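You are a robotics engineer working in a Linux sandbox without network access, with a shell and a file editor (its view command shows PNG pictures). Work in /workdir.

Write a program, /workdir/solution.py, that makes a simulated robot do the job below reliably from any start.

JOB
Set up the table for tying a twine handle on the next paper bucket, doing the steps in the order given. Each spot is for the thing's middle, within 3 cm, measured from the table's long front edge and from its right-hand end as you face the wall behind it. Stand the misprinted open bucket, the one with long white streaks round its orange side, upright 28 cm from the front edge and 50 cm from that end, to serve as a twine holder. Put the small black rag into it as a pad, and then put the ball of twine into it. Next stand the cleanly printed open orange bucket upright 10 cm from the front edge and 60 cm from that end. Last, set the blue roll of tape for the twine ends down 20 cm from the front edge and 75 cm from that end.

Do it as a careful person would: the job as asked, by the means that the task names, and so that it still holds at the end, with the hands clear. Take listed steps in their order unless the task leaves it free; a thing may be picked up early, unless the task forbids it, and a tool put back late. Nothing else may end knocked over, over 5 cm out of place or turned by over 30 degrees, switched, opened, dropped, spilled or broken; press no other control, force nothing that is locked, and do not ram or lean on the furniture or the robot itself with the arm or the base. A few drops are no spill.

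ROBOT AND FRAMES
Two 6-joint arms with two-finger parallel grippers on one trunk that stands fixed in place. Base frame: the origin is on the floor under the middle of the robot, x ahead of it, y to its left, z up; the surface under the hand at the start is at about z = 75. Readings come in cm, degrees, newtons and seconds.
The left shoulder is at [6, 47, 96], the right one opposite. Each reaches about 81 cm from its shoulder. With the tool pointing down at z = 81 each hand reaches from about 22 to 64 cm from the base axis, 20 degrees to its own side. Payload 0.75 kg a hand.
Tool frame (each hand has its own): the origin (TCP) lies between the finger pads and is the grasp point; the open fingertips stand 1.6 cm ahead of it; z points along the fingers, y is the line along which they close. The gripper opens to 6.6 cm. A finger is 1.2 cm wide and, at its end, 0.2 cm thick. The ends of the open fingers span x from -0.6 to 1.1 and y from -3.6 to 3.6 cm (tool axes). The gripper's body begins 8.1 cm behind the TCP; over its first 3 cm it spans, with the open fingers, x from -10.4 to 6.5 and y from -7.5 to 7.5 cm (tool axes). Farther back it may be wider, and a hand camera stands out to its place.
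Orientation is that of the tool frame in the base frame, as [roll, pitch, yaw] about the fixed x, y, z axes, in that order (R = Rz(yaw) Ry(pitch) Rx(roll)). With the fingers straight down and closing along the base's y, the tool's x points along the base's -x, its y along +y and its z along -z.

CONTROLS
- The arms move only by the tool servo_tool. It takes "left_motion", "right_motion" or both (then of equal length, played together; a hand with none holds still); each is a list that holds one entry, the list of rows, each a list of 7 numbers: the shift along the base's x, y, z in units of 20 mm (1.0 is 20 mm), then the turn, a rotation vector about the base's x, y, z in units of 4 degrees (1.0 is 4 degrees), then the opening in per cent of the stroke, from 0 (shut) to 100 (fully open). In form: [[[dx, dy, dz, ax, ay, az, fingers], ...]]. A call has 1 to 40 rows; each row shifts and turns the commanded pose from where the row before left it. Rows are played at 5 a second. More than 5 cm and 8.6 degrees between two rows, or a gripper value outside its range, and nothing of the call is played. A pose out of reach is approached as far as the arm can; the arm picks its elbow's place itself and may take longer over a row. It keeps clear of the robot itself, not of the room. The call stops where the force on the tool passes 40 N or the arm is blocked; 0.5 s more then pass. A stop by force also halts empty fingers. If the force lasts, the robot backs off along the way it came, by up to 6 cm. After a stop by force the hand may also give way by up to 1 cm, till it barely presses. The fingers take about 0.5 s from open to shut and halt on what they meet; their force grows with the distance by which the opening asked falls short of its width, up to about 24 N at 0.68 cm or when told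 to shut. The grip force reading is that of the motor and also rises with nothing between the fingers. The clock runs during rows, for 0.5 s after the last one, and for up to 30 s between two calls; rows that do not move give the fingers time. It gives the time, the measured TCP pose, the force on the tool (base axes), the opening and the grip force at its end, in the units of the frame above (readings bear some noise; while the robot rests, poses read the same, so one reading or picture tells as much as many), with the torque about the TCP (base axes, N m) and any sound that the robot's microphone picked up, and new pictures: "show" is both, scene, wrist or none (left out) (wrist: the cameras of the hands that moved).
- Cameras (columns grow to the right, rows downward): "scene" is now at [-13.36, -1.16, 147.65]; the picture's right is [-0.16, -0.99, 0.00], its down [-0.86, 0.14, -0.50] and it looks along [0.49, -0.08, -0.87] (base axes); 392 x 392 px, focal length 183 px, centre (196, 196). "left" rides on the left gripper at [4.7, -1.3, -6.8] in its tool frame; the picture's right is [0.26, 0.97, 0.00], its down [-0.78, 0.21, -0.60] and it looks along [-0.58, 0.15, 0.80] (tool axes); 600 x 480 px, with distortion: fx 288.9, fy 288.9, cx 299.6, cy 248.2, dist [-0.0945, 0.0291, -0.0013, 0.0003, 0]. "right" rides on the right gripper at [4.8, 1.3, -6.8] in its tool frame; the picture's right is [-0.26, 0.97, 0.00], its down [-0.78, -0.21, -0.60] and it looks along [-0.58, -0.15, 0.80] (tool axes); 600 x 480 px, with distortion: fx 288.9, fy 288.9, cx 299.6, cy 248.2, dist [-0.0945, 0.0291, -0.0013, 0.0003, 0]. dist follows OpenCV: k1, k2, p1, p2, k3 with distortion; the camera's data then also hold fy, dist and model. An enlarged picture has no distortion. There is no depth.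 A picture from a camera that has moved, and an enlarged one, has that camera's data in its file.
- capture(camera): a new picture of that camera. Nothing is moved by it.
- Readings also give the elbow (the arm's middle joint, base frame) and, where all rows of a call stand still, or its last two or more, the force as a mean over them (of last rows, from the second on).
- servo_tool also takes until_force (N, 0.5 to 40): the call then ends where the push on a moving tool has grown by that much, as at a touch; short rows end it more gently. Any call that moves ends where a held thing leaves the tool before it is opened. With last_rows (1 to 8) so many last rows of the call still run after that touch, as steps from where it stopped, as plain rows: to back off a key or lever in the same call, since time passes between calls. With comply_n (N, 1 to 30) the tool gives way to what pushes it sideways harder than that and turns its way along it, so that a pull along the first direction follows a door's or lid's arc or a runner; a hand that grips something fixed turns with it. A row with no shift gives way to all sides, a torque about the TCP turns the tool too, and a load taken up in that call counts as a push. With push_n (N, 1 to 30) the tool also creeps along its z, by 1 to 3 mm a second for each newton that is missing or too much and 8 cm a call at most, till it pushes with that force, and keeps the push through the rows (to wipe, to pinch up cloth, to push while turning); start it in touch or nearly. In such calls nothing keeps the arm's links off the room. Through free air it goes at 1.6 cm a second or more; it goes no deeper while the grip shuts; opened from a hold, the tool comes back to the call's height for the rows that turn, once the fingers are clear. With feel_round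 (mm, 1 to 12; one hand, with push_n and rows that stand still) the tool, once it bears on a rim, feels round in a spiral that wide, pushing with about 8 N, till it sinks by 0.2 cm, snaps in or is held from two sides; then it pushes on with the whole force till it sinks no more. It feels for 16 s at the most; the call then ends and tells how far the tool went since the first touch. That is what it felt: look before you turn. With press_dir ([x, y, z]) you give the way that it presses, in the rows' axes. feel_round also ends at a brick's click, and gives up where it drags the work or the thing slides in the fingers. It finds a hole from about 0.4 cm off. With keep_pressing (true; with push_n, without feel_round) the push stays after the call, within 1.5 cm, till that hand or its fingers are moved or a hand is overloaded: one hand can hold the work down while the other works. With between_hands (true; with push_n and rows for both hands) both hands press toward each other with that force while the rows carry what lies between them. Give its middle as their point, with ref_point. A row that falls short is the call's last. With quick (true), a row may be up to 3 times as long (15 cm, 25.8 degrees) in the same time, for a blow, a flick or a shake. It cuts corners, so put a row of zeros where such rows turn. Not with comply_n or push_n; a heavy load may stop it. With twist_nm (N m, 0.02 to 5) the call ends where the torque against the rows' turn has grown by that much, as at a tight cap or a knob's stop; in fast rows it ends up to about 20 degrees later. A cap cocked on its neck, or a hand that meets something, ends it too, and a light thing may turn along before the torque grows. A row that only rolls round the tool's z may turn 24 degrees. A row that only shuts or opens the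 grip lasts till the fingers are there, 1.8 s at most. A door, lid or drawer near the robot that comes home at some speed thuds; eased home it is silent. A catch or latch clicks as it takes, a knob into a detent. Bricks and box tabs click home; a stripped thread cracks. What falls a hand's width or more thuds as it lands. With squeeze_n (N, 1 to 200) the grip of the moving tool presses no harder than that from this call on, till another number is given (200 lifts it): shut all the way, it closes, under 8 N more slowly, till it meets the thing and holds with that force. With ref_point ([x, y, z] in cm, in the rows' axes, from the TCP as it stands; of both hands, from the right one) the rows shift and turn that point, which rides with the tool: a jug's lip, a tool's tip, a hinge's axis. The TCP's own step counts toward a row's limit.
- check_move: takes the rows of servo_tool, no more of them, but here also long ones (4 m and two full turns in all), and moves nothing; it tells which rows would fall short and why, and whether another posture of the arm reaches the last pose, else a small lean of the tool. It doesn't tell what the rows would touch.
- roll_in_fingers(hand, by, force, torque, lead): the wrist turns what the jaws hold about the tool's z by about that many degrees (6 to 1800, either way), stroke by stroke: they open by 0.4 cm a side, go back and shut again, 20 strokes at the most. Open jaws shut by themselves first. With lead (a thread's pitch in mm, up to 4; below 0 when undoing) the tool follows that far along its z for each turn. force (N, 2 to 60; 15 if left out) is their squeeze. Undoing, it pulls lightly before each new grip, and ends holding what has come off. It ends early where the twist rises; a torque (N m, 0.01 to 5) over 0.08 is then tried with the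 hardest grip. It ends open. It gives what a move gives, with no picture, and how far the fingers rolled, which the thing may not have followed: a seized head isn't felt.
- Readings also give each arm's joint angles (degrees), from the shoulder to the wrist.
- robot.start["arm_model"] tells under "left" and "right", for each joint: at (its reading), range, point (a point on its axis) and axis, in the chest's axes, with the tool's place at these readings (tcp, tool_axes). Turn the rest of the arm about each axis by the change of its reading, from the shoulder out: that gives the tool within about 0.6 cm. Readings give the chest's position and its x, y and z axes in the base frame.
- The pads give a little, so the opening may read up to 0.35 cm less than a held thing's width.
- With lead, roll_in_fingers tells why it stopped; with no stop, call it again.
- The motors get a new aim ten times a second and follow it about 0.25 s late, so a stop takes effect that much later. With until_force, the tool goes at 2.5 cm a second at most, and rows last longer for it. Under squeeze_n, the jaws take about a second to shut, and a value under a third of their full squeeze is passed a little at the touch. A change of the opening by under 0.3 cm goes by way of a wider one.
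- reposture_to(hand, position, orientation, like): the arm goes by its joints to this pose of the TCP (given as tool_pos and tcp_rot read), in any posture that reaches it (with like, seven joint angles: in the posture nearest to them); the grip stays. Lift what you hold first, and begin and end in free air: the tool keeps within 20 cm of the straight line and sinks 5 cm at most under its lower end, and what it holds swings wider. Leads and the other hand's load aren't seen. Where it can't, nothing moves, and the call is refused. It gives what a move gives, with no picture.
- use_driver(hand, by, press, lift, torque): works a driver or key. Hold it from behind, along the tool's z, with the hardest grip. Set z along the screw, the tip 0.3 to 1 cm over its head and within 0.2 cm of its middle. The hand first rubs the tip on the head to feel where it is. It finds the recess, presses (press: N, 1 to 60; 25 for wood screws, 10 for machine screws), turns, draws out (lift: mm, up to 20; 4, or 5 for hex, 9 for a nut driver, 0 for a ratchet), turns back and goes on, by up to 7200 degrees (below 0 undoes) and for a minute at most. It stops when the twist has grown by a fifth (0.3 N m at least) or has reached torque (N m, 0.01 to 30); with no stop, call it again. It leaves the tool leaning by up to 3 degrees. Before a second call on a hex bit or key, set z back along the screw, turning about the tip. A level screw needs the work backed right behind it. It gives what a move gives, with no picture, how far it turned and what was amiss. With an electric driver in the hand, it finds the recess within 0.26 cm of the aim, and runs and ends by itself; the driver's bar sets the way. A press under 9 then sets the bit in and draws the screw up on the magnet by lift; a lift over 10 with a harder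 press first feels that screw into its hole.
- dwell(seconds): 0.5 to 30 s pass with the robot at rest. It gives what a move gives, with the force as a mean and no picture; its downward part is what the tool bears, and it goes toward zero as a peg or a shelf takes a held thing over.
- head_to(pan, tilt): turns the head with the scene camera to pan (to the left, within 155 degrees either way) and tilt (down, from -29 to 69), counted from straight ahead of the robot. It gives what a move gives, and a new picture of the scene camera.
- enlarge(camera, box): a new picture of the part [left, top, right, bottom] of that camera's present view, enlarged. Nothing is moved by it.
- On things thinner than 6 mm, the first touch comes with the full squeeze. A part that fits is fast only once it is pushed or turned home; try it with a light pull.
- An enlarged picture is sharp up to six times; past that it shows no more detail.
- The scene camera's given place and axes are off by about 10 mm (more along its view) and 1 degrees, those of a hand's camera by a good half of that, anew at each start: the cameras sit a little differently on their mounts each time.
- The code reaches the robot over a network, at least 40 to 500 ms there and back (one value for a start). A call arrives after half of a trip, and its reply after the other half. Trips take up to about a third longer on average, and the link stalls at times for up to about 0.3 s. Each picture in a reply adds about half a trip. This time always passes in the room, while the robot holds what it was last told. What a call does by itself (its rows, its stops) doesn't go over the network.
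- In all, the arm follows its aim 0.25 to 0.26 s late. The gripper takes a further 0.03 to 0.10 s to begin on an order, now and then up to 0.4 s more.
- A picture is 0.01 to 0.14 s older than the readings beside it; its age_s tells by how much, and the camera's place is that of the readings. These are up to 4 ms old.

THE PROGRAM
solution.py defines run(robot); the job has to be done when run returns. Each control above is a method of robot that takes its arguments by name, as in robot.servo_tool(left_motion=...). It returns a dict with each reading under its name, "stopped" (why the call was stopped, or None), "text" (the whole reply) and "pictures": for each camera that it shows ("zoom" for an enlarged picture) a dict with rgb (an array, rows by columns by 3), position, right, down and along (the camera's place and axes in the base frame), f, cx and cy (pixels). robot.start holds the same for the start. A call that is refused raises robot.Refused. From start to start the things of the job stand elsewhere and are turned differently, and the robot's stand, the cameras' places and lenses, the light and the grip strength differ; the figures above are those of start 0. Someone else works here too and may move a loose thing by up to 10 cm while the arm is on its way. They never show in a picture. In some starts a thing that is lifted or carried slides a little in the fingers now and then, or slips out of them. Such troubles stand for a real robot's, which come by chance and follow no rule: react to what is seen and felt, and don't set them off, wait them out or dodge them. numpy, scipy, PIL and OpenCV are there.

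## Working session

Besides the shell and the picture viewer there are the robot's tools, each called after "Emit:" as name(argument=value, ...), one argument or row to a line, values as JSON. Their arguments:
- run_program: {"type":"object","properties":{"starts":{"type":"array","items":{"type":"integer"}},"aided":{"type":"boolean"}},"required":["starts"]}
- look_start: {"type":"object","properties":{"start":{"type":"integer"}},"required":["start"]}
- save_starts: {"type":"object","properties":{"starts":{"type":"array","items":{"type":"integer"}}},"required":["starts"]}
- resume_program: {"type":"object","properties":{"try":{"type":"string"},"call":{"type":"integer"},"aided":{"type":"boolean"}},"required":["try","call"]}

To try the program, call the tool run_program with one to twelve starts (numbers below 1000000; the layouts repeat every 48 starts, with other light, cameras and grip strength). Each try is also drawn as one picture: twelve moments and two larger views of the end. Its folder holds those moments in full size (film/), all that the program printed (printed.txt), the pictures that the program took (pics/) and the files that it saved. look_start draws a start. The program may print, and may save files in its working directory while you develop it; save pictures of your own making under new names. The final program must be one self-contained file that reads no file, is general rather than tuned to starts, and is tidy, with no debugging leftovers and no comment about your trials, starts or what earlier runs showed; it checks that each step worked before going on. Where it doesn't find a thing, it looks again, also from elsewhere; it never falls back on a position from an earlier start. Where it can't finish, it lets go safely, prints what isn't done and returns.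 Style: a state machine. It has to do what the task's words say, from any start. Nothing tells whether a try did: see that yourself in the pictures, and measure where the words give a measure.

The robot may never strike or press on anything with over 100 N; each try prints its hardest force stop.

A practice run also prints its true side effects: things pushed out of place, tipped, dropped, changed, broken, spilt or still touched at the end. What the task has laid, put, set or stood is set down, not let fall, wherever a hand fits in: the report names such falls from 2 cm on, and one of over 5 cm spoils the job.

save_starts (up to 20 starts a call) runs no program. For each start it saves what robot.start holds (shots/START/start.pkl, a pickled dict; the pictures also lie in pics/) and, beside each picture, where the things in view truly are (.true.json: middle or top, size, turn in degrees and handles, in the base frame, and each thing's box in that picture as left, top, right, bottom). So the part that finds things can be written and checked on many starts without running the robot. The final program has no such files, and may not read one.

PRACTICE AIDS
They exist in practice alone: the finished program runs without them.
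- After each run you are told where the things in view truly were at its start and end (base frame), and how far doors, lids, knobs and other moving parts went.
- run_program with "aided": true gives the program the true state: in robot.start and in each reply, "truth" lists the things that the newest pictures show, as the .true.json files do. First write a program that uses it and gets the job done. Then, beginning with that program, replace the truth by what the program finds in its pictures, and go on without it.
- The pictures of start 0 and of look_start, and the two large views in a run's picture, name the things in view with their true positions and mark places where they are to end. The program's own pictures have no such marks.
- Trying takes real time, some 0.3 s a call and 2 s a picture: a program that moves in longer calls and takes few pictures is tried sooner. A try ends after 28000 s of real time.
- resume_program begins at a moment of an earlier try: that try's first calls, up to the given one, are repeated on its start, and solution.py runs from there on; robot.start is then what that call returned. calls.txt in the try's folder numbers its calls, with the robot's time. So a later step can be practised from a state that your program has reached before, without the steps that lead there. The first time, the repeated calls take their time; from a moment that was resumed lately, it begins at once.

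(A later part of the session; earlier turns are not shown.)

```bash
cd /workdir; wc -l src/*.py; cat src/f_job.py
```

```text
  261 src/a_base.py
   75 src/b_arm.py
  242 src/c_find.py
  274 src/d_hand.py
  408 src/e_plan.py
  411 src/f_job.py
 1671 total
# ---------------------------------------------------------------- the job

GOOD, STILL_GOOD = 1.2, 2.4                  # distance from its spot: of a thing just put down, and later on
STREAKED = 0.4                               # streakiness that parts the two buckets
MOST_TRIES = 10


def corners(area, z):
    return box(*zip(*area), z)


class Job:
    """A state machine: each state is a method that returns the next one, or None at the end."""

    def __init__(self, robot):
        self.rig = Rig(robot)
        self.head, self.hands = Head(self.rig), [Hand(self.rig, "right"), Hand(self.rig, "left")]
        self.holder = Bucket("misprinted bucket", (28, 50))
        self.clean = Bucket("clean bucket", (10, 60))
        self.table = Table([self.holder, Rag("rag"), Ball("ball of twine"), self.clean, Tape("tape", (20, 75))])
        self.thing = self.hand = self.hold = self.grip = self.target = None
        self.setbacks = 0

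    def run(self):
        state = self.survey
        while state:
            try:
                state = state()
            except Setback as setback:
                print(f"Setback: {setback}.")
                self.setbacks += 1
                state = self.recover if state != self.give_up else None
        for thing in self.table.things:
            if not thing.done:
                print(f"Not done: the {thing.name} is not in its place.")

    # Moves and looks that several states share.

    def travel(self, hand, p, R):
        carried = [self.thing] if self.hold and hand is self.hand else []
        rise, rest = plan_travel(hand, self.table, p, R, carried)
        speed = 1.6 if carried else 3.2
        if len(rise[0]) > 1:
            hand.follow(rise, speed)
            hand.settle(rise[0][-1], 1.5)
        hand.follow(rest, speed)

    def park(self, *hands):
        for hand in hands:
            if norm(hand.pose()[0] - PARK[hand.side]) > 3:
                self.travel(hand, PARK[hand.side], DOWN)

    def use(self, hand):
        self.park(*[other for other in self.hands if other is not hand])
        self.hand = hand

    def view(self, point, hands=None, distance=30, slant=0):
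        """Looks at a point with the hand that sees it best; None if none can."""
        plans = [(*plan_view(hand, self.table, point, distance, slant), hand) for hand in hands or self.hands]
        cost, p, R, hand = min(plans, key=lambda plan: plan[0])
        if not np.isfinite(cost):
            return None
        self.use(hand)
        self.travel(hand, p, R)
        return hand.look()

    def look_past(self, hand, place):
        """What the scene camera sees round a place, past that hand's arm."""
        return self.head.look(corners((place - 18, place + 18), (TABLE_Z, RIM_Z))).hide(*hand.silhouettes())

    def views_of_table(self):
        """Hand pictures of the work area, from one place after another."""
        for spot in ((30, 65), (30, 40), (12, 60), (30, 85), (42, 25), (48, 55), (12, 30), (12, 85)):
            colours = self.view(at_height(self.table.corner + spot, TABLE_Z), distance=38)
            if colours:
                yield colours

    def streaks(self, bucket, hand):
        """Streakiness of a bucket as that hand's camera (None: the scene camera) sees it; None if it does not."""
        if hand:
            colours = self.view(at_height(bucket.place, TABLE_Z + 7), [hand], distance=38, slant=45)
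        else:
            colours = self.head.look(bucket.outline())
        if not self.find_near(bucket, colours):
            return None
        away = norm(bucket.place - colours.view.C[:2])
        nearer = [other.outline() for other in self.table.buckets() if norm(other.place - colours.view.C[:2]) < away - 1]
        return streakiness(colours.behind(nearer), bucket.place)

    def holder_is_streaked(self):
        """Whether the bucket taken for the holder has the streaks, from as many sides as it takes to tell."""
        self.park(*self.hands)
        lead = 0.0
        for hand in (None, *self.hands):
            for bucket, sign in ((self.holder, 1), (self.clean, -1)):
                score = self.streaks(bucket, hand)
                lead += 0 if score is None else sign * (score - STREAKED)
            if abs(lead) > 0.35:
                return lead > 0
        raise Setback("the two buckets cannot be told apart")

    def find_near(self, thing, colours, reach=13):
        return bool(colours) and thing.find(colours, (thing.place - reach, thing.place + reach), self.table)

    def offset(self, thing):
        return norm(thing.place - self.table.goal(thing))

    def withdraw(self):
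        """Opens the hand and backs it out of whatever is round its fingers."""
        thing, hand = self.thing, self.hand
        inside = thing.spot is None and norm(hand.pose()[0][:2] - self.holder.place) < RIM_R
        hand.grip(thing.release if inside else thing.opening)
        self.hold, hand.load = None, NO_LOAD
        if isinstance(thing, Ball) and hand.pose()[0][2] < thing.top + 7:
            self.shed()
        p, R = hand.pose()
        away, height = (UP, RIM_Z + 7) if inside else (unit(UP - R[:, 2]), thing.top + 11)
        if p[2] < height - 2:
            clear = p + away * (height - p[2]) / away[2]
            hand.go(clear, R, 1.5)
            hand.settle(clear, 1.5)

    def shed(self):
        """Lifts the open fingers just off the ball, and works them if it is wedged between their tips."""
        hand = self.hand
        hand.settle(hand.pose()[0] + 1.8 * UP, 0.5)
        for _ in range(3):
            if hand.grip(60) < self.thing.widths[0]:
                return
            hand.grip(100)

    def snagged(self):
        """Whether the rag still hangs from the fingers, which then do not shut."""
        if self.hand.grip(0, self.thing.squeeze) > self.thing.widths[0]:
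            return True
        self.hand.grip(70)
        return False

    # The states.

    def survey(self):
        """Finds the true poses of the cameras and the corner of the table that the spots are measured from."""
        buckets = []
        for hand in self.hands:
            colours = None if hand.cloths else hand.look(self.rig.robot.start["pictures"][hand.side], buckets)
            for point in ((48, 0.5 * PARK[hand.side][1]), (42, 0), (55, 0.7 * PARK[hand.side][1])):
                colours = colours or self.view(at_height(point, TABLE_Z), [hand], distance=42)
            if not colours:
                raise Setback(f"the {hand.side} camera does not make out the tablecloth")
            buckets += find_buckets(colours, ((20, -35), (65, 40)))
            if hand.side == "right":
                self.table.corner = find_corner(colours)
        for point, yaw in (((33, -24, 108), -70), ((30, -15, 110), -30), ((38, -30, 108), -100)):
            if self.table.corner is None:
                self.travel(self.hands[0], np.array(point, float), tool_axes(np.zeros(3), np.array(yaw)))
                self.table.corner = find_corner(self.hands[0].look())
        if self.table.corner is None:
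            raise Setback("the corner of the table does not show")
        self.park(*self.hands)
        area = corners(self.table.work_area(), TABLE_Z)
        if not any(self.head.aim(pan, tilt, area, buckets) for pan, tilt in ((5, 50), (-5, 56), (12, 44))):
            raise Setback("the scene camera does not make out the tablecloth")
        beside = self.table.corner + (5, 90), self.table.corner + (32, 122)
        self.table.stacks = find_stack(self.head.look(corners(beside, (TABLE_Z, TABLE_Z + 30))), beside)[:1]
        return self.identify

    def identify(self):
        """Finds the two open buckets and tells them apart by the streaks."""
        area = self.table.work_area()
        self.park(*self.hands)
        overview = self.head.look(corners(area, TABLE_Z))
        places, views = find_buckets(overview, area), self.views_of_table()
        while len(places) < 2:
            colours = next(views, None)
            if colours is None:
                raise Setback("two open buckets do not show")
            places += [new for new in find_buckets(colours, area) if all(norm(new - old) > RIM_R for old in places)]
        self.holder.place, self.clean.place = places[:2]
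        if not self.holder_is_streaked():
            self.holder.place, self.clean.place = self.clean.place, self.holder.place
        for thing in self.table.things[1:]:
            thing.find(overview, area, self.table)
        heap = find_heap(self.table.unhidden(overview), area)
        self.table.heap = heap[self.table.gap(at_height(heap, TABLE_Z)[:, None]) > 3]
        self.thing = self.holder
        return self.reach

    def choose(self):
        """Looks over the table with the hands clear, and takes up the first step that does not hold."""
        self.grip = None
        self.park(*self.hands)
        area = self.table.work_area()
        overview = self.head.look(corners(area, TABLE_Z))
        for thing in sorted(self.table.things, key=lambda thing: not isinstance(thing, Bucket)):
            if thing.spot is None and thing.done:
                continue
            seen = thing.find(overview, area, self.table)
            if thing.done and seen and self.offset(thing) > STILL_GOOD:
                print(f"The {thing.name} is no longer on its spot.")
                thing.done = False
        self.thing = next((thing for thing in self.table.things if not thing.done), None)
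        if self.thing is None:
            print("The table is set up.")
            return None
        return self.search if self.thing.place is None else self.reach

    def search(self):
        """Looks for a lost thing: in the holder if it belongs there, then all over the table."""
        thing = self.thing
        if thing.spot is None and thing.tries and self.in_holder(thing):
            return self.choose
        for colours in self.views_of_table():
            if thing.find(colours, self.table.work_area(), self.table):
                return self.reach
        print(f"The {thing.name} is nowhere to be seen.")
        thing.tries += MOST_TRIES // 2
        return self.choose if thing.tries < MOST_TRIES else self.give_up

    def reach(self):
        """Brings a hand close over the thing, looking from two distances whether it is still there."""
        thing = self.thing
        thing.tries += 1
        if thing.tries > MOST_TRIES:
            return self.give_up
        hand, number, self.target = plan_step(self.hands, self.table, thing)
        self.use(hand)
        hand.opening = thing.opening
        for distance in thing.distances:
            p, R = self.grip = [part[number] for part in grips_of(hand, thing)[:2]]
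            planned = thing.place
            if distance == thing.distances[0]:
                self.travel(hand, p - distance * R[:, 2], R)
            else:
                hand.go(p - distance * R[:, 2], R, 1.5)
            if not self.find_near(thing, hand.look()):
                thing.failed_grips.append((hand.side, R))
                return self.check
            if thing.spot is not None and self.offset(thing) < GOOD:
                return self.check
            if norm(thing.place - planned) > 1.5:
                print(f"The {thing.name} is {norm(thing.place - planned):.0f} cm from where it was seen.")
                return self.reach
        self.grip = [part[number] for part in grips_of(hand, thing)[:2]]
        return self.take

    def take(self):
        """Closes the fingers on the thing and lifts it off the table."""
        thing, hand, (p, R) = self.thing, self.hand, self.grip
        if not hand.lower(p - 0.6 * R[:, 2], R) or hand.settle(p, 0.25) > 0.9:
            raise Setback(f"the hand did not get down to the {thing.name}")
        if isinstance(thing, Bucket) and rim_share(hand.look(), at_height(thing.place, RIM_Z - 0.15)) < 0.55:
            raise Setback(f"the wall of the {thing.name} is not between the fingers")
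        if not thing.widths[0] < hand.grip(0, thing.squeeze) < thing.widths[1]:
            raise Setback(f"the fingers missed the {thing.name}")
        self.hold = Hold(thing, at_height(p, hand.pose()[0][2]), R)
        hand.load = NO_LOAD if thing.level else self.hold.points
        self.lift(2.5)
        return self.carry

    def lift(self, height):
        p, R = self.hand.pose()
        self.hand.follow(self.hand.between((p, R), (at_height(p, self.hold.p[2] + height + 1), R)), 1.0)
        self.hand.settle(at_height(p, self.hold.p[2] + height), 1.0)
        self.confirm_hold()

    def still_holds(self):
        thing, hand = self.thing, self.hand
        if not thing.widths[0] < hand.width() < thing.widths[1]:
            return False
        if isinstance(thing, Bucket):
            colours = hand.look()
            rim = placed(self.hold.points[-24:], *hand.pose()).mean(0)
            return max(rim_share(colours, rim - slid * UP) for slid in (0.3, 1.3)) > 0.55
        return True

    def confirm_hold(self):
        if not self.still_holds():
            raise Setback(f"the {self.thing.name} is not in the fingers")

    def carry(self):
        """Takes the thing to over its place."""
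        thing, hand = self.thing, self.hand
        cost, p, R = plan_putting(hand, self.table, self.hold, self.target)
        if not np.isfinite(cost):
            raise Setback(f"there is no way to put the {thing.name} down there")
        if thing.level:
            path = plan_level_carry(hand, self.table, self.hold, p, R)
            if path[0][0, 2] > hand.pose()[0][2] + 2:
                self.lift(path[0][0, 2] - self.hold.p[2])
            hand.follow(path, 1.5)
        elif self.target is not None:
            self.travel(hand, p + 4 * UP, R)
            hand.look()
        else:
            over = RIM_Z + 3.5 - placed(hand.load, p, R)[:, 2].min()
            self.travel(hand, p + over * UP, R)
            planned = self.holder.place
            if not (self.find_near(self.holder, hand.look()) or self.find_near(self.holder, self.look_past(hand, planned))):
                self.park(hand)
                if not self.find_near(self.holder, self.look_past(hand, planned)):
                    raise Setback("the holder does not show")
            if self.offset(self.holder) > STILL_GOOD:
                self.holder.done = False
                raise Setback("the holder is no longer on its spot")
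            p = p + at_height(self.holder.place - planned, 0)
            if norm(p + over * UP - hand.pose()[0]) > 2:
                self.travel(hand, p + over * UP, R)
        self.confirm_hold()
        self.grip = p, R
        return self.put

    def put(self):
        """Sets the thing down and takes the hand away."""
        thing, hand, (p, R) = self.thing, self.hand, self.grip
        if hand.lower(p, R) and self.target is not None:
            hand.settle(at_height(hand.pose()[0], p[2]), 0.35)
        if hand.pose()[0][2] > p[2] + 2.5:
            raise Setback(f"something is in the way of the {thing.name}")
        if not thing.level:
            hand.unload()
        thing.place = self.target
        self.withdraw()
        return self.check

    def in_holder(self, thing):
        for distance in (28, 34, 24):
            colours = self.view(at_height(self.holder.place, FLOOR_Z + 2), distance=distance)
            patch = thing.patch_in(colours, self.holder) if self.find_near(self.holder, colours) else None
            if patch is not None:
                if len(patch):
                    thing.place, thing.done, self.holder.covered = None, True, patch
                    print(f"The {thing.name} is in the holder.")
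                break
        return thing.done

    def check(self):
        """Finds out where the thing is now, and whether that is its place."""
        thing = self.thing
        if isinstance(thing, Rag) and self.snagged():
            return self.strip
        if thing.place is None:
            if thing.spot is None:
                self.in_holder(thing)
        elif not (self.find_near(thing, self.hand.look())
                  or self.find_near(thing, self.view(at_height(thing.place, thing.top - 2)))):
            thing.place = None
        elif thing.spot is not None and self.offset(thing) < (GOOD if thing.tries < 4 else STILL_GOOD):
            thing.done = True
            print(f"The {thing.name} stands {self.offset(thing):.1f} cm from its spot.")
        return self.choose

    def strip(self):
        """Frees a fingertip that has caught in the rag: the other hand takes the rag off it and carries it on."""
        thing, giver = self.thing, self.hand
        taker = next(hand for hand in self.hands if hand is not giver)
        print(f"The {thing.name} hangs from a finger.")
        thing.tries += 1
        if thing.tries > MOST_TRIES:
            return self.give_up
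        (p, R), (q, S) = plan_meeting(giver, taker)
        thing.place, giver.load = None, box((-5, 5), (-3, 3), (0, 10))
        self.travel(giver, p, R)
        giver.load, taker.opening = NO_LOAD, 100
        self.travel(taker, q - 12 * S[:, 2], S)
        taker.go(q, S, 1.0)
        taker.settle(q, 0.5)
        if taker.grip(0) > thing.widths[0]:
            giver.grip(50)
            giver.go(p - 7 * R[:, 2], R, 1.0)
        taker.go(q - 12 * S[:, 2], S, 1.5)
        if taker.grip(0, thing.squeeze) < thing.widths[0]:
            self.park(taker)
            return self.check
        self.use(taker)
        thing.place, thing.axis = q[:2], DOWN[:, 0]
        self.hold, self.target = Hold(thing, at_height(q, RAG_Z + 3), DOWN), None
        taker.load = self.hold.points
        return self.carry

    def recover(self):
        """After a setback: sets down what is still held, frees the hand and starts the step anew."""
        if self.setbacks > 2 * MOST_TRIES:
            return self.give_up
        if self.thing is None:
            return self.survey if self.head.correction is None else self.identify
        if self.hold and self.still_holds():
            self.thing.tries += 1
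            if self.thing.tries > MOST_TRIES:
                return self.give_up
            here = placed(self.hold.points, *self.hand.pose()).mean(0)[:2]
            if self.thing.tries % 2 == 0 or not self.holder.done and self.thing.spot is None:
                self.target = free_places(self.table, self.thing, lambda places: norm(places - here), 1)[0]
            return self.carry
        if self.grip:
            self.thing.failed_grips.append((self.hand.side, self.hold.R if self.hold else self.grip[1]))
        if self.hold:
            self.thing.place = placed(self.hold.points, *self.hand.pose()).mean(0)[:2]
        self.withdraw()
        return self.check

    def give_up(self):
        """Sets down what is held where the hand is, and takes the hands away."""
        if self.hold:
            p, R = self.hand.pose()
            self.hand.lower(at_height(p, self.hold.p[2]), R)
            self.withdraw()
        self.park(*self.hands)


def run(robot):
    Job(robot).run()
```

```bash
cd /workdir; cat src/d_hand.py
```

```text
# ---------------------------------------------------------------- the robot

PARK = {"left": np.array([26.0, 36.0, 112.0]), "right": np.array([30.0, -38.0, 108.0])}
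FULL_STRETCH, FULL_BEND = 58.0, 117.0        # from shoulder to wrist; of the wrist, in degrees
SAG, BORNE = 0.6, 1.3                        # how far a sinking hand stays above its command; how much more if borne
FULL_SQUEEZE = 200
NO_LOAD = np.zeros((0, 3))


class Setback(Exception):
    """A move or a look that did not work out."""


def tool_axes(lean, yaw):
    """Fingers down, turned by yaw degrees, then leaned by a level rotation vector."""
    return turn(lean) @ turn(np.radians(yaw)[..., None] * UP) @ DOWN


def posture(side, p, R):
    """Lean and yaw of a tool, with the yaw counted on from the arm's bearing, and the roll of its wrist."""
    lean = unit(np.cross(R[..., 2], UP)) * np.arccos(np.clip(-R[..., 2:, 2], -1, 1))
    arm = bearing(p - HAND_LENGTH * R[..., 2] - SHOULDER[side])
    roll = wrap(bearing((turn(-lean) @ R)[..., 1]) - 90 - arm, 360)
    return lean, arm + roll, roll


def finger_points(width, side, grow=0.0):
    """Corners of a finger's cross-sections in the tool frame, from the tip back."""
    depths = np.linspace(-1.58, 8.1, 10)
    x0, x1, y0, y1 = (np.interp(depths, (-1.58, 4.4, 5.3, 8.1), sizes) for sizes in
                      ((-0.2, -2.3, -2.6, -3.0), (0.76, 2.2, 3.0, 2.6), (0.0, 0.6, 0.6, 0.6), (0.25, 2.8, 3.0, 3.2)))
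    return np.concatenate([np.stack([x, side * (width / 2 + y), grow - depths], -1)
                           for x in (x0 - grow, x1 + grow) for y in (y0 - grow, y1 + grow)])


class Rig:
    """The link to the robot, its latest readings, and where the cloth's checks lie."""

    def __init__(self, robot):
        self.robot, self.readings, self.phase = robot, robot.start, None

    def call(self, name, **arguments):
        try:
            reply = getattr(self.robot, name)(**arguments)
        except self.robot.Refused as refusal:
            raise Setback(f"{name} was refused: {refusal}")
        if "left_tool_pos" in reply:
            self.readings = reply
        return reply

    def align(self, view, phase, drift=0.0):
        """Shifts a camera that has drifted that far from its expected place onto the nearest fitting check."""
        if self.phase is None:
            self.phase = phase + drift
        view.C = view.C + at_height(wrap(phase + drift - self.phase, CHECK) - drift, 0)


def count_checks(colours, buckets):
    """Shifts a camera by whole checks where it shows known buckets that far off."""
    for known in buckets:
        for seen in find_buckets(colours, (known - 6, known + 6)):
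            colours.view.C = colours.view.C + at_height(np.round((known - seen) / CHECK) * CHECK, 0)
            return


class Head:
    """The scene camera, kept aimed at the work and used through enlarged pictures."""

    def __init__(self, rig):
        self.rig, self.frame, self.correction, self.cloth = rig, None, None, None

    def enlarged(self, points):
        uv = self.frame.project(points)
        middle, half = (uv.max(0) + uv.min(0)) / 2, np.ptp(uv, axis=0).max() / 2
        edges = np.clip(np.r_[middle - half, middle + half], 0, self.frame.size[0]).round()
        return View(self.rig.call("enlarge", camera="scene", box=edges.astype(int).tolist())["pictures"]["zoom"])

    def aim(self, pan, tilt, points, buckets):
        """Turns the head and finds its true pose from the cloth round the points; False if that fails."""
        self.frame = View(self.rig.call("head_to", pan=pan, tilt=tilt)["pictures"]["scene"])
        view = self.enlarged(points)
        given = view.R, view.C
        fit = fit_cloth(view, True)
        if fit:
            self.rig.align(view, fit[0])
            self.cloth = view.cloth_colour
            count_checks(Colours(view, self.cloth), buckets)
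            self.correction = given[0].T @ view.R, view.C - given[1]
            self.correct(self.frame)
        return bool(fit)

    def correct(self, view):
        view.R, view.C = view.R @ self.correction[0], view.C + self.correction[1]
        return view

    def look(self, points):
        return Colours(self.correct(self.enlarged(points)), self.cloth)


class Hand:
    """An arm with its gripper and camera. Poses are true ones unless they are called read or command."""

    def __init__(self, rig, side):
        self.rig, self.side, self.error, self.sag = rig, side, PoseError(side), SAG
        self.command, self.opening, self.cloths, self.load = self.read(), 100, [], NO_LOAD
        k = 1 if side == "left" else -1
        axes = [[0.256 * k, 0.967, 0], [-0.7755, 0.205 * k, -0.597], [-0.577, 0.153 * k, 0.802]]
        drawn = Rotation.from_matrix(axes).as_matrix(), np.array([4.75, -1.25 * k, -6.77])
        self.mount = fit_mount(rig.robot.start["pictures"][side], drawn) or drawn
        self.housing = np.concatenate([
            box((-2.4, 0, 2.4), (-7.5, -6.2, 6.2, 7.5), (-8.1, -10.5)), box((-3.5, 3.5), np.linspace(-5, 5, 7), -8.1),
            box(np.linspace(-11.7, -4.5, 6), (-2.1, 2.1), -9.4), box(-11.7, (-2.1, 2.1), (-11.5, -13.5)),
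            box((4.5, 5.5, 6.5), (-0.3 * k, -2.5 * k), (-7.0, -9.3)), ring(4.5, -14, 8), ring(4.5, -HAND_LENGTH, 8)])

    def read(self):
        readings = self.rig.readings
        return (np.array(readings[self.side + "_tool_pos"], float),
                Rotation.from_euler("xyz", readings[self.side + "_tcp_rot"], degrees=True).as_matrix())

    def pose(self):
        return self.error.to_true(*self.read())

    def width(self):
        return self.rig.readings[self.side + "_gripper_width"]

    def look(self, picture=None, buckets=()):
        """Takes a picture and learns the hand's true pose from the cloth in it; None till cloth was seen."""
        view = View(picture or self.rig.call("capture", camera=self.side)["pictures"][self.side])
        p, R = self.pose()
        view.R, view.C = self.mount[0] @ R.T, p + R @ self.mount[1]
        covers = [finger_points(self.width(), side, 0.3) for side in (-1, 1)] + [self.load]
        fit = fit_cloth(view, not self.cloths)
        if fit:
            self.cloths.append(view.cloth_colour)
            R = view.R.T @ self.mount[0]
            self.rig.align(view, fit[0], (view.C - R @ self.mount[1] - p)[:2])
        if not self.cloths:
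            return None
        colours = Colours(view, np.median(self.cloths, 0))
        colours.hide(*[placed(points, view.C - R @ self.mount[1], R) for points in covers])
        if fit:
            count_checks(colours, buckets)
            self.error.add(self.read(), (view.C - R @ self.mount[1], R), max(1, 700 / fit[1]) ** 2)
        return colours

    # What poses cost and what they touch; these take arrays of poses.

    def fingers(self, p, R, opening):
        return placed(np.concatenate([finger_points(FULL_OPENING * opening / 100, side) for side in (-1, 1)]), p, R)

    def body(self, p, R):
        """Points on the gripper's housing and the underside of the forearm."""
        elbow, wrist = arm_points(self.side, p, R)
        forearm = [wrist + share * (elbow - wrist) + 4.5 * unit(np.cross(wrist - elbow, UP) * way / FOREARM - UP)
                   for share in (0.15, 0.35, 0.55, 0.75) for way in (-2, 0, 2)]
        return np.concatenate([placed(self.housing, p, R), np.stack(forearm, -2)], -2)

    def silhouettes(self):
        """Sets of points whose convex hulls cover the arm and its load as they are now."""
        p, R = self.pose()
        elbow, wrist = arm_points(self.side, p, R)
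        joint = box(*[(-4, 4)] * 3)
        return [self.fingers(p, R, self.opening), placed(self.housing, p, R), placed(self.load, p, R),
                np.r_[elbow + joint, wrist + joint]]

    def roughly_read(self, p, R):
        error = self.error.at(p.mean(0), R[len(R) // 2])
        return p - error[:3], turn(-error[3:]) @ R

    def stretch(self, p, R):
        """The line from shoulder to wrist, the forearm's direction, and the bend of the wrist in degrees."""
        elbow, wrist = arm_points(self.side, p, R)
        forearm = unit(wrist - elbow)
        return wrist - SHOULDER[self.side], forearm, np.degrees(np.arccos((forearm * R[..., 2]).sum(-1).clip(-1, 1)))

    def strain(self, p, R):
        """Zero for an easy posture, growing towards the arm's limits, infinite beyond them."""
        p, R = self.roughly_read(p, R)
        span, _, bend = self.stretch(p, R)
        shares = np.array([ramp(norm(span), 51, FULL_STRETCH), ramp(bend, 35, 22), ramp(bend, 105, FULL_BEND),
                           ramp(abs(posture(self.side, p, R)[2]), 100, 150)])
        return np.where(shares.max(0) < 1, 3 * (shares ** 3).sum(0), np.inf)

    def eased(self, p, R):
        """The poses, leaned where they would overstretch the arm or overbend its wrist."""
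        for _ in range(12):
            span, forearm, bend = self.stretch(*self.roughly_read(p, R))
            too_far = np.clip(norm(span) - (FULL_STRETCH - 0.3), 0, 2)[:, None] / HAND_LENGTH
            too_bent = np.radians(np.clip(bend - (FULL_BEND - 1), 0, 4))[:, None]
            R = turn(unit(np.cross(R[..., 2], span)) * too_far + unit(np.cross(R[..., 2], forearm)) * too_bent) @ R
        return p, R

    def between(self, *keys):
        """Poses in short steps through the key poses, never across the end of the wrist's roll."""
        marks = [np.r_[p, np.hstack(posture(self.side, p, R)[:2])] for p, R in keys]
        steps = [marks[0]]
        for a, b in zip(marks, marks[1:]):
            count = max(norm((b - a)[:3]) / 1.5, (np.degrees(norm((b - a)[3:6])) + abs(b - a)[6]) / 4)
            steps += list(np.linspace(a, b, int(np.ceil(count - 0.01)) + 1)[1:])
        steps = np.array(steps)
        return steps[:, :3], tool_axes(steps[:, 3:6], steps[:, 6])

    # Moving.

    def play(self, commands, speed, rest=1, **settings):
        """Plays rows through the commands at `speed` cm a row; returns why that ended early, if it did."""
        rows, last = [], self.command
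        for p, R in commands:
            shift, swing = p - last[0], np.degrees(rotvec(R @ last[1].T))
            count = int(max(np.ceil(norm(shift) / speed), np.ceil(norm(swing) / min(3 * speed, 8)), 1))
            rows += [np.r_[shift / 2 / count, swing / 4 / count, self.opening].tolist()] * count
            last = p, R
        rows += [[0, 0, 0, 0, 0, 0, self.opening]] * rest
        for first in range(0, len(rows), 40):
            reply = self.rig.call("servo_tool", **{self.side + "_motion": [rows[first:first + 40]]}, **settings)
            if reply["stopped"] or "out of reach" in reply["text"]:
                self.command = self.read()
                return reply["stopped"] or "out of reach"
        self.command = last
        return None

    def follow(self, path, speed):
        stride = max(int(speed / 1.5), 1)
        poses = list(zip(*path))[::-1][:-1:stride][::-1]
        trouble = self.play([self.error.to_read(p, R) for p, R in poses], speed)
        if trouble:
            raise Setback(f"the {self.side} arm stopped: {trouble}")

    def go(self, p, R, speed):
        self.follow(self.eased(*self.between(self.pose(), (p, R))), speed)

    def settle(self, p, tolerance):
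        """Commands beyond the arm's lag till the tool is at p; returns how far off it stays."""
        for _ in range(4):
            miss = p - self.pose()[0]
            lead = self.command[0] + miss - self.read()[0]
            if norm(miss) < tolerance or norm(lead[:2]) > 2 or not -self.sag - BORNE < lead[2] < 6:
                break
            trouble = self.play([(self.command[0] + miss, self.command[1])], 1.0)
            if trouble and trouble != "out of reach":
                raise Setback(f"the {self.side} arm stopped: {trouble}")
        return norm(p - self.pose()[0])

    def lower(self, p, R):
        """Goes down to a pose in ever shorter moves; False if something bears the hand before that.

        The force reading is mostly friction, so a touch is told from how far the hand stays above its command.
        """
        start, sag = self.pose(), self.sag
        way = start[0] - p
        for left in (15, 12, 9, 6, 3.5, 1.5, 0):
            if left < norm(way) - 1 or left == 0:
                share = left / max(norm(way), 1)
                self.go(p + share * way - sag * UP, turn(share * rotvec(start[1] @ R.T)) @ R, 1.0)
                above = self.read()[0][2] - self.command[0][2]
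                if above > self.sag + BORNE:
                    return False
                if left > 3:
                    self.sag = np.clip(above, SAG, min(self.sag + 0.6, 3 * SAG))
                sag = np.clip(above, -0.3, self.sag + 0.4)
        return True

    def unload(self):
        """Takes the arm's push off what the hand has come down on, so that it does not sink as it opens."""
        self.play([(at_height(self.command[0], self.read()[0][2] + 1), self.command[1])], 1.0)

    def grip(self, opening, squeeze=FULL_SQUEEZE):
        """Moves the fingers, once more if a stop has halted them; returns the width that they reach."""
        self.opening = opening
        if self.play([], 1.0, rest=3, squeeze_n=squeeze):
            self.play([], 1.0, rest=3)
        return self.width()
```

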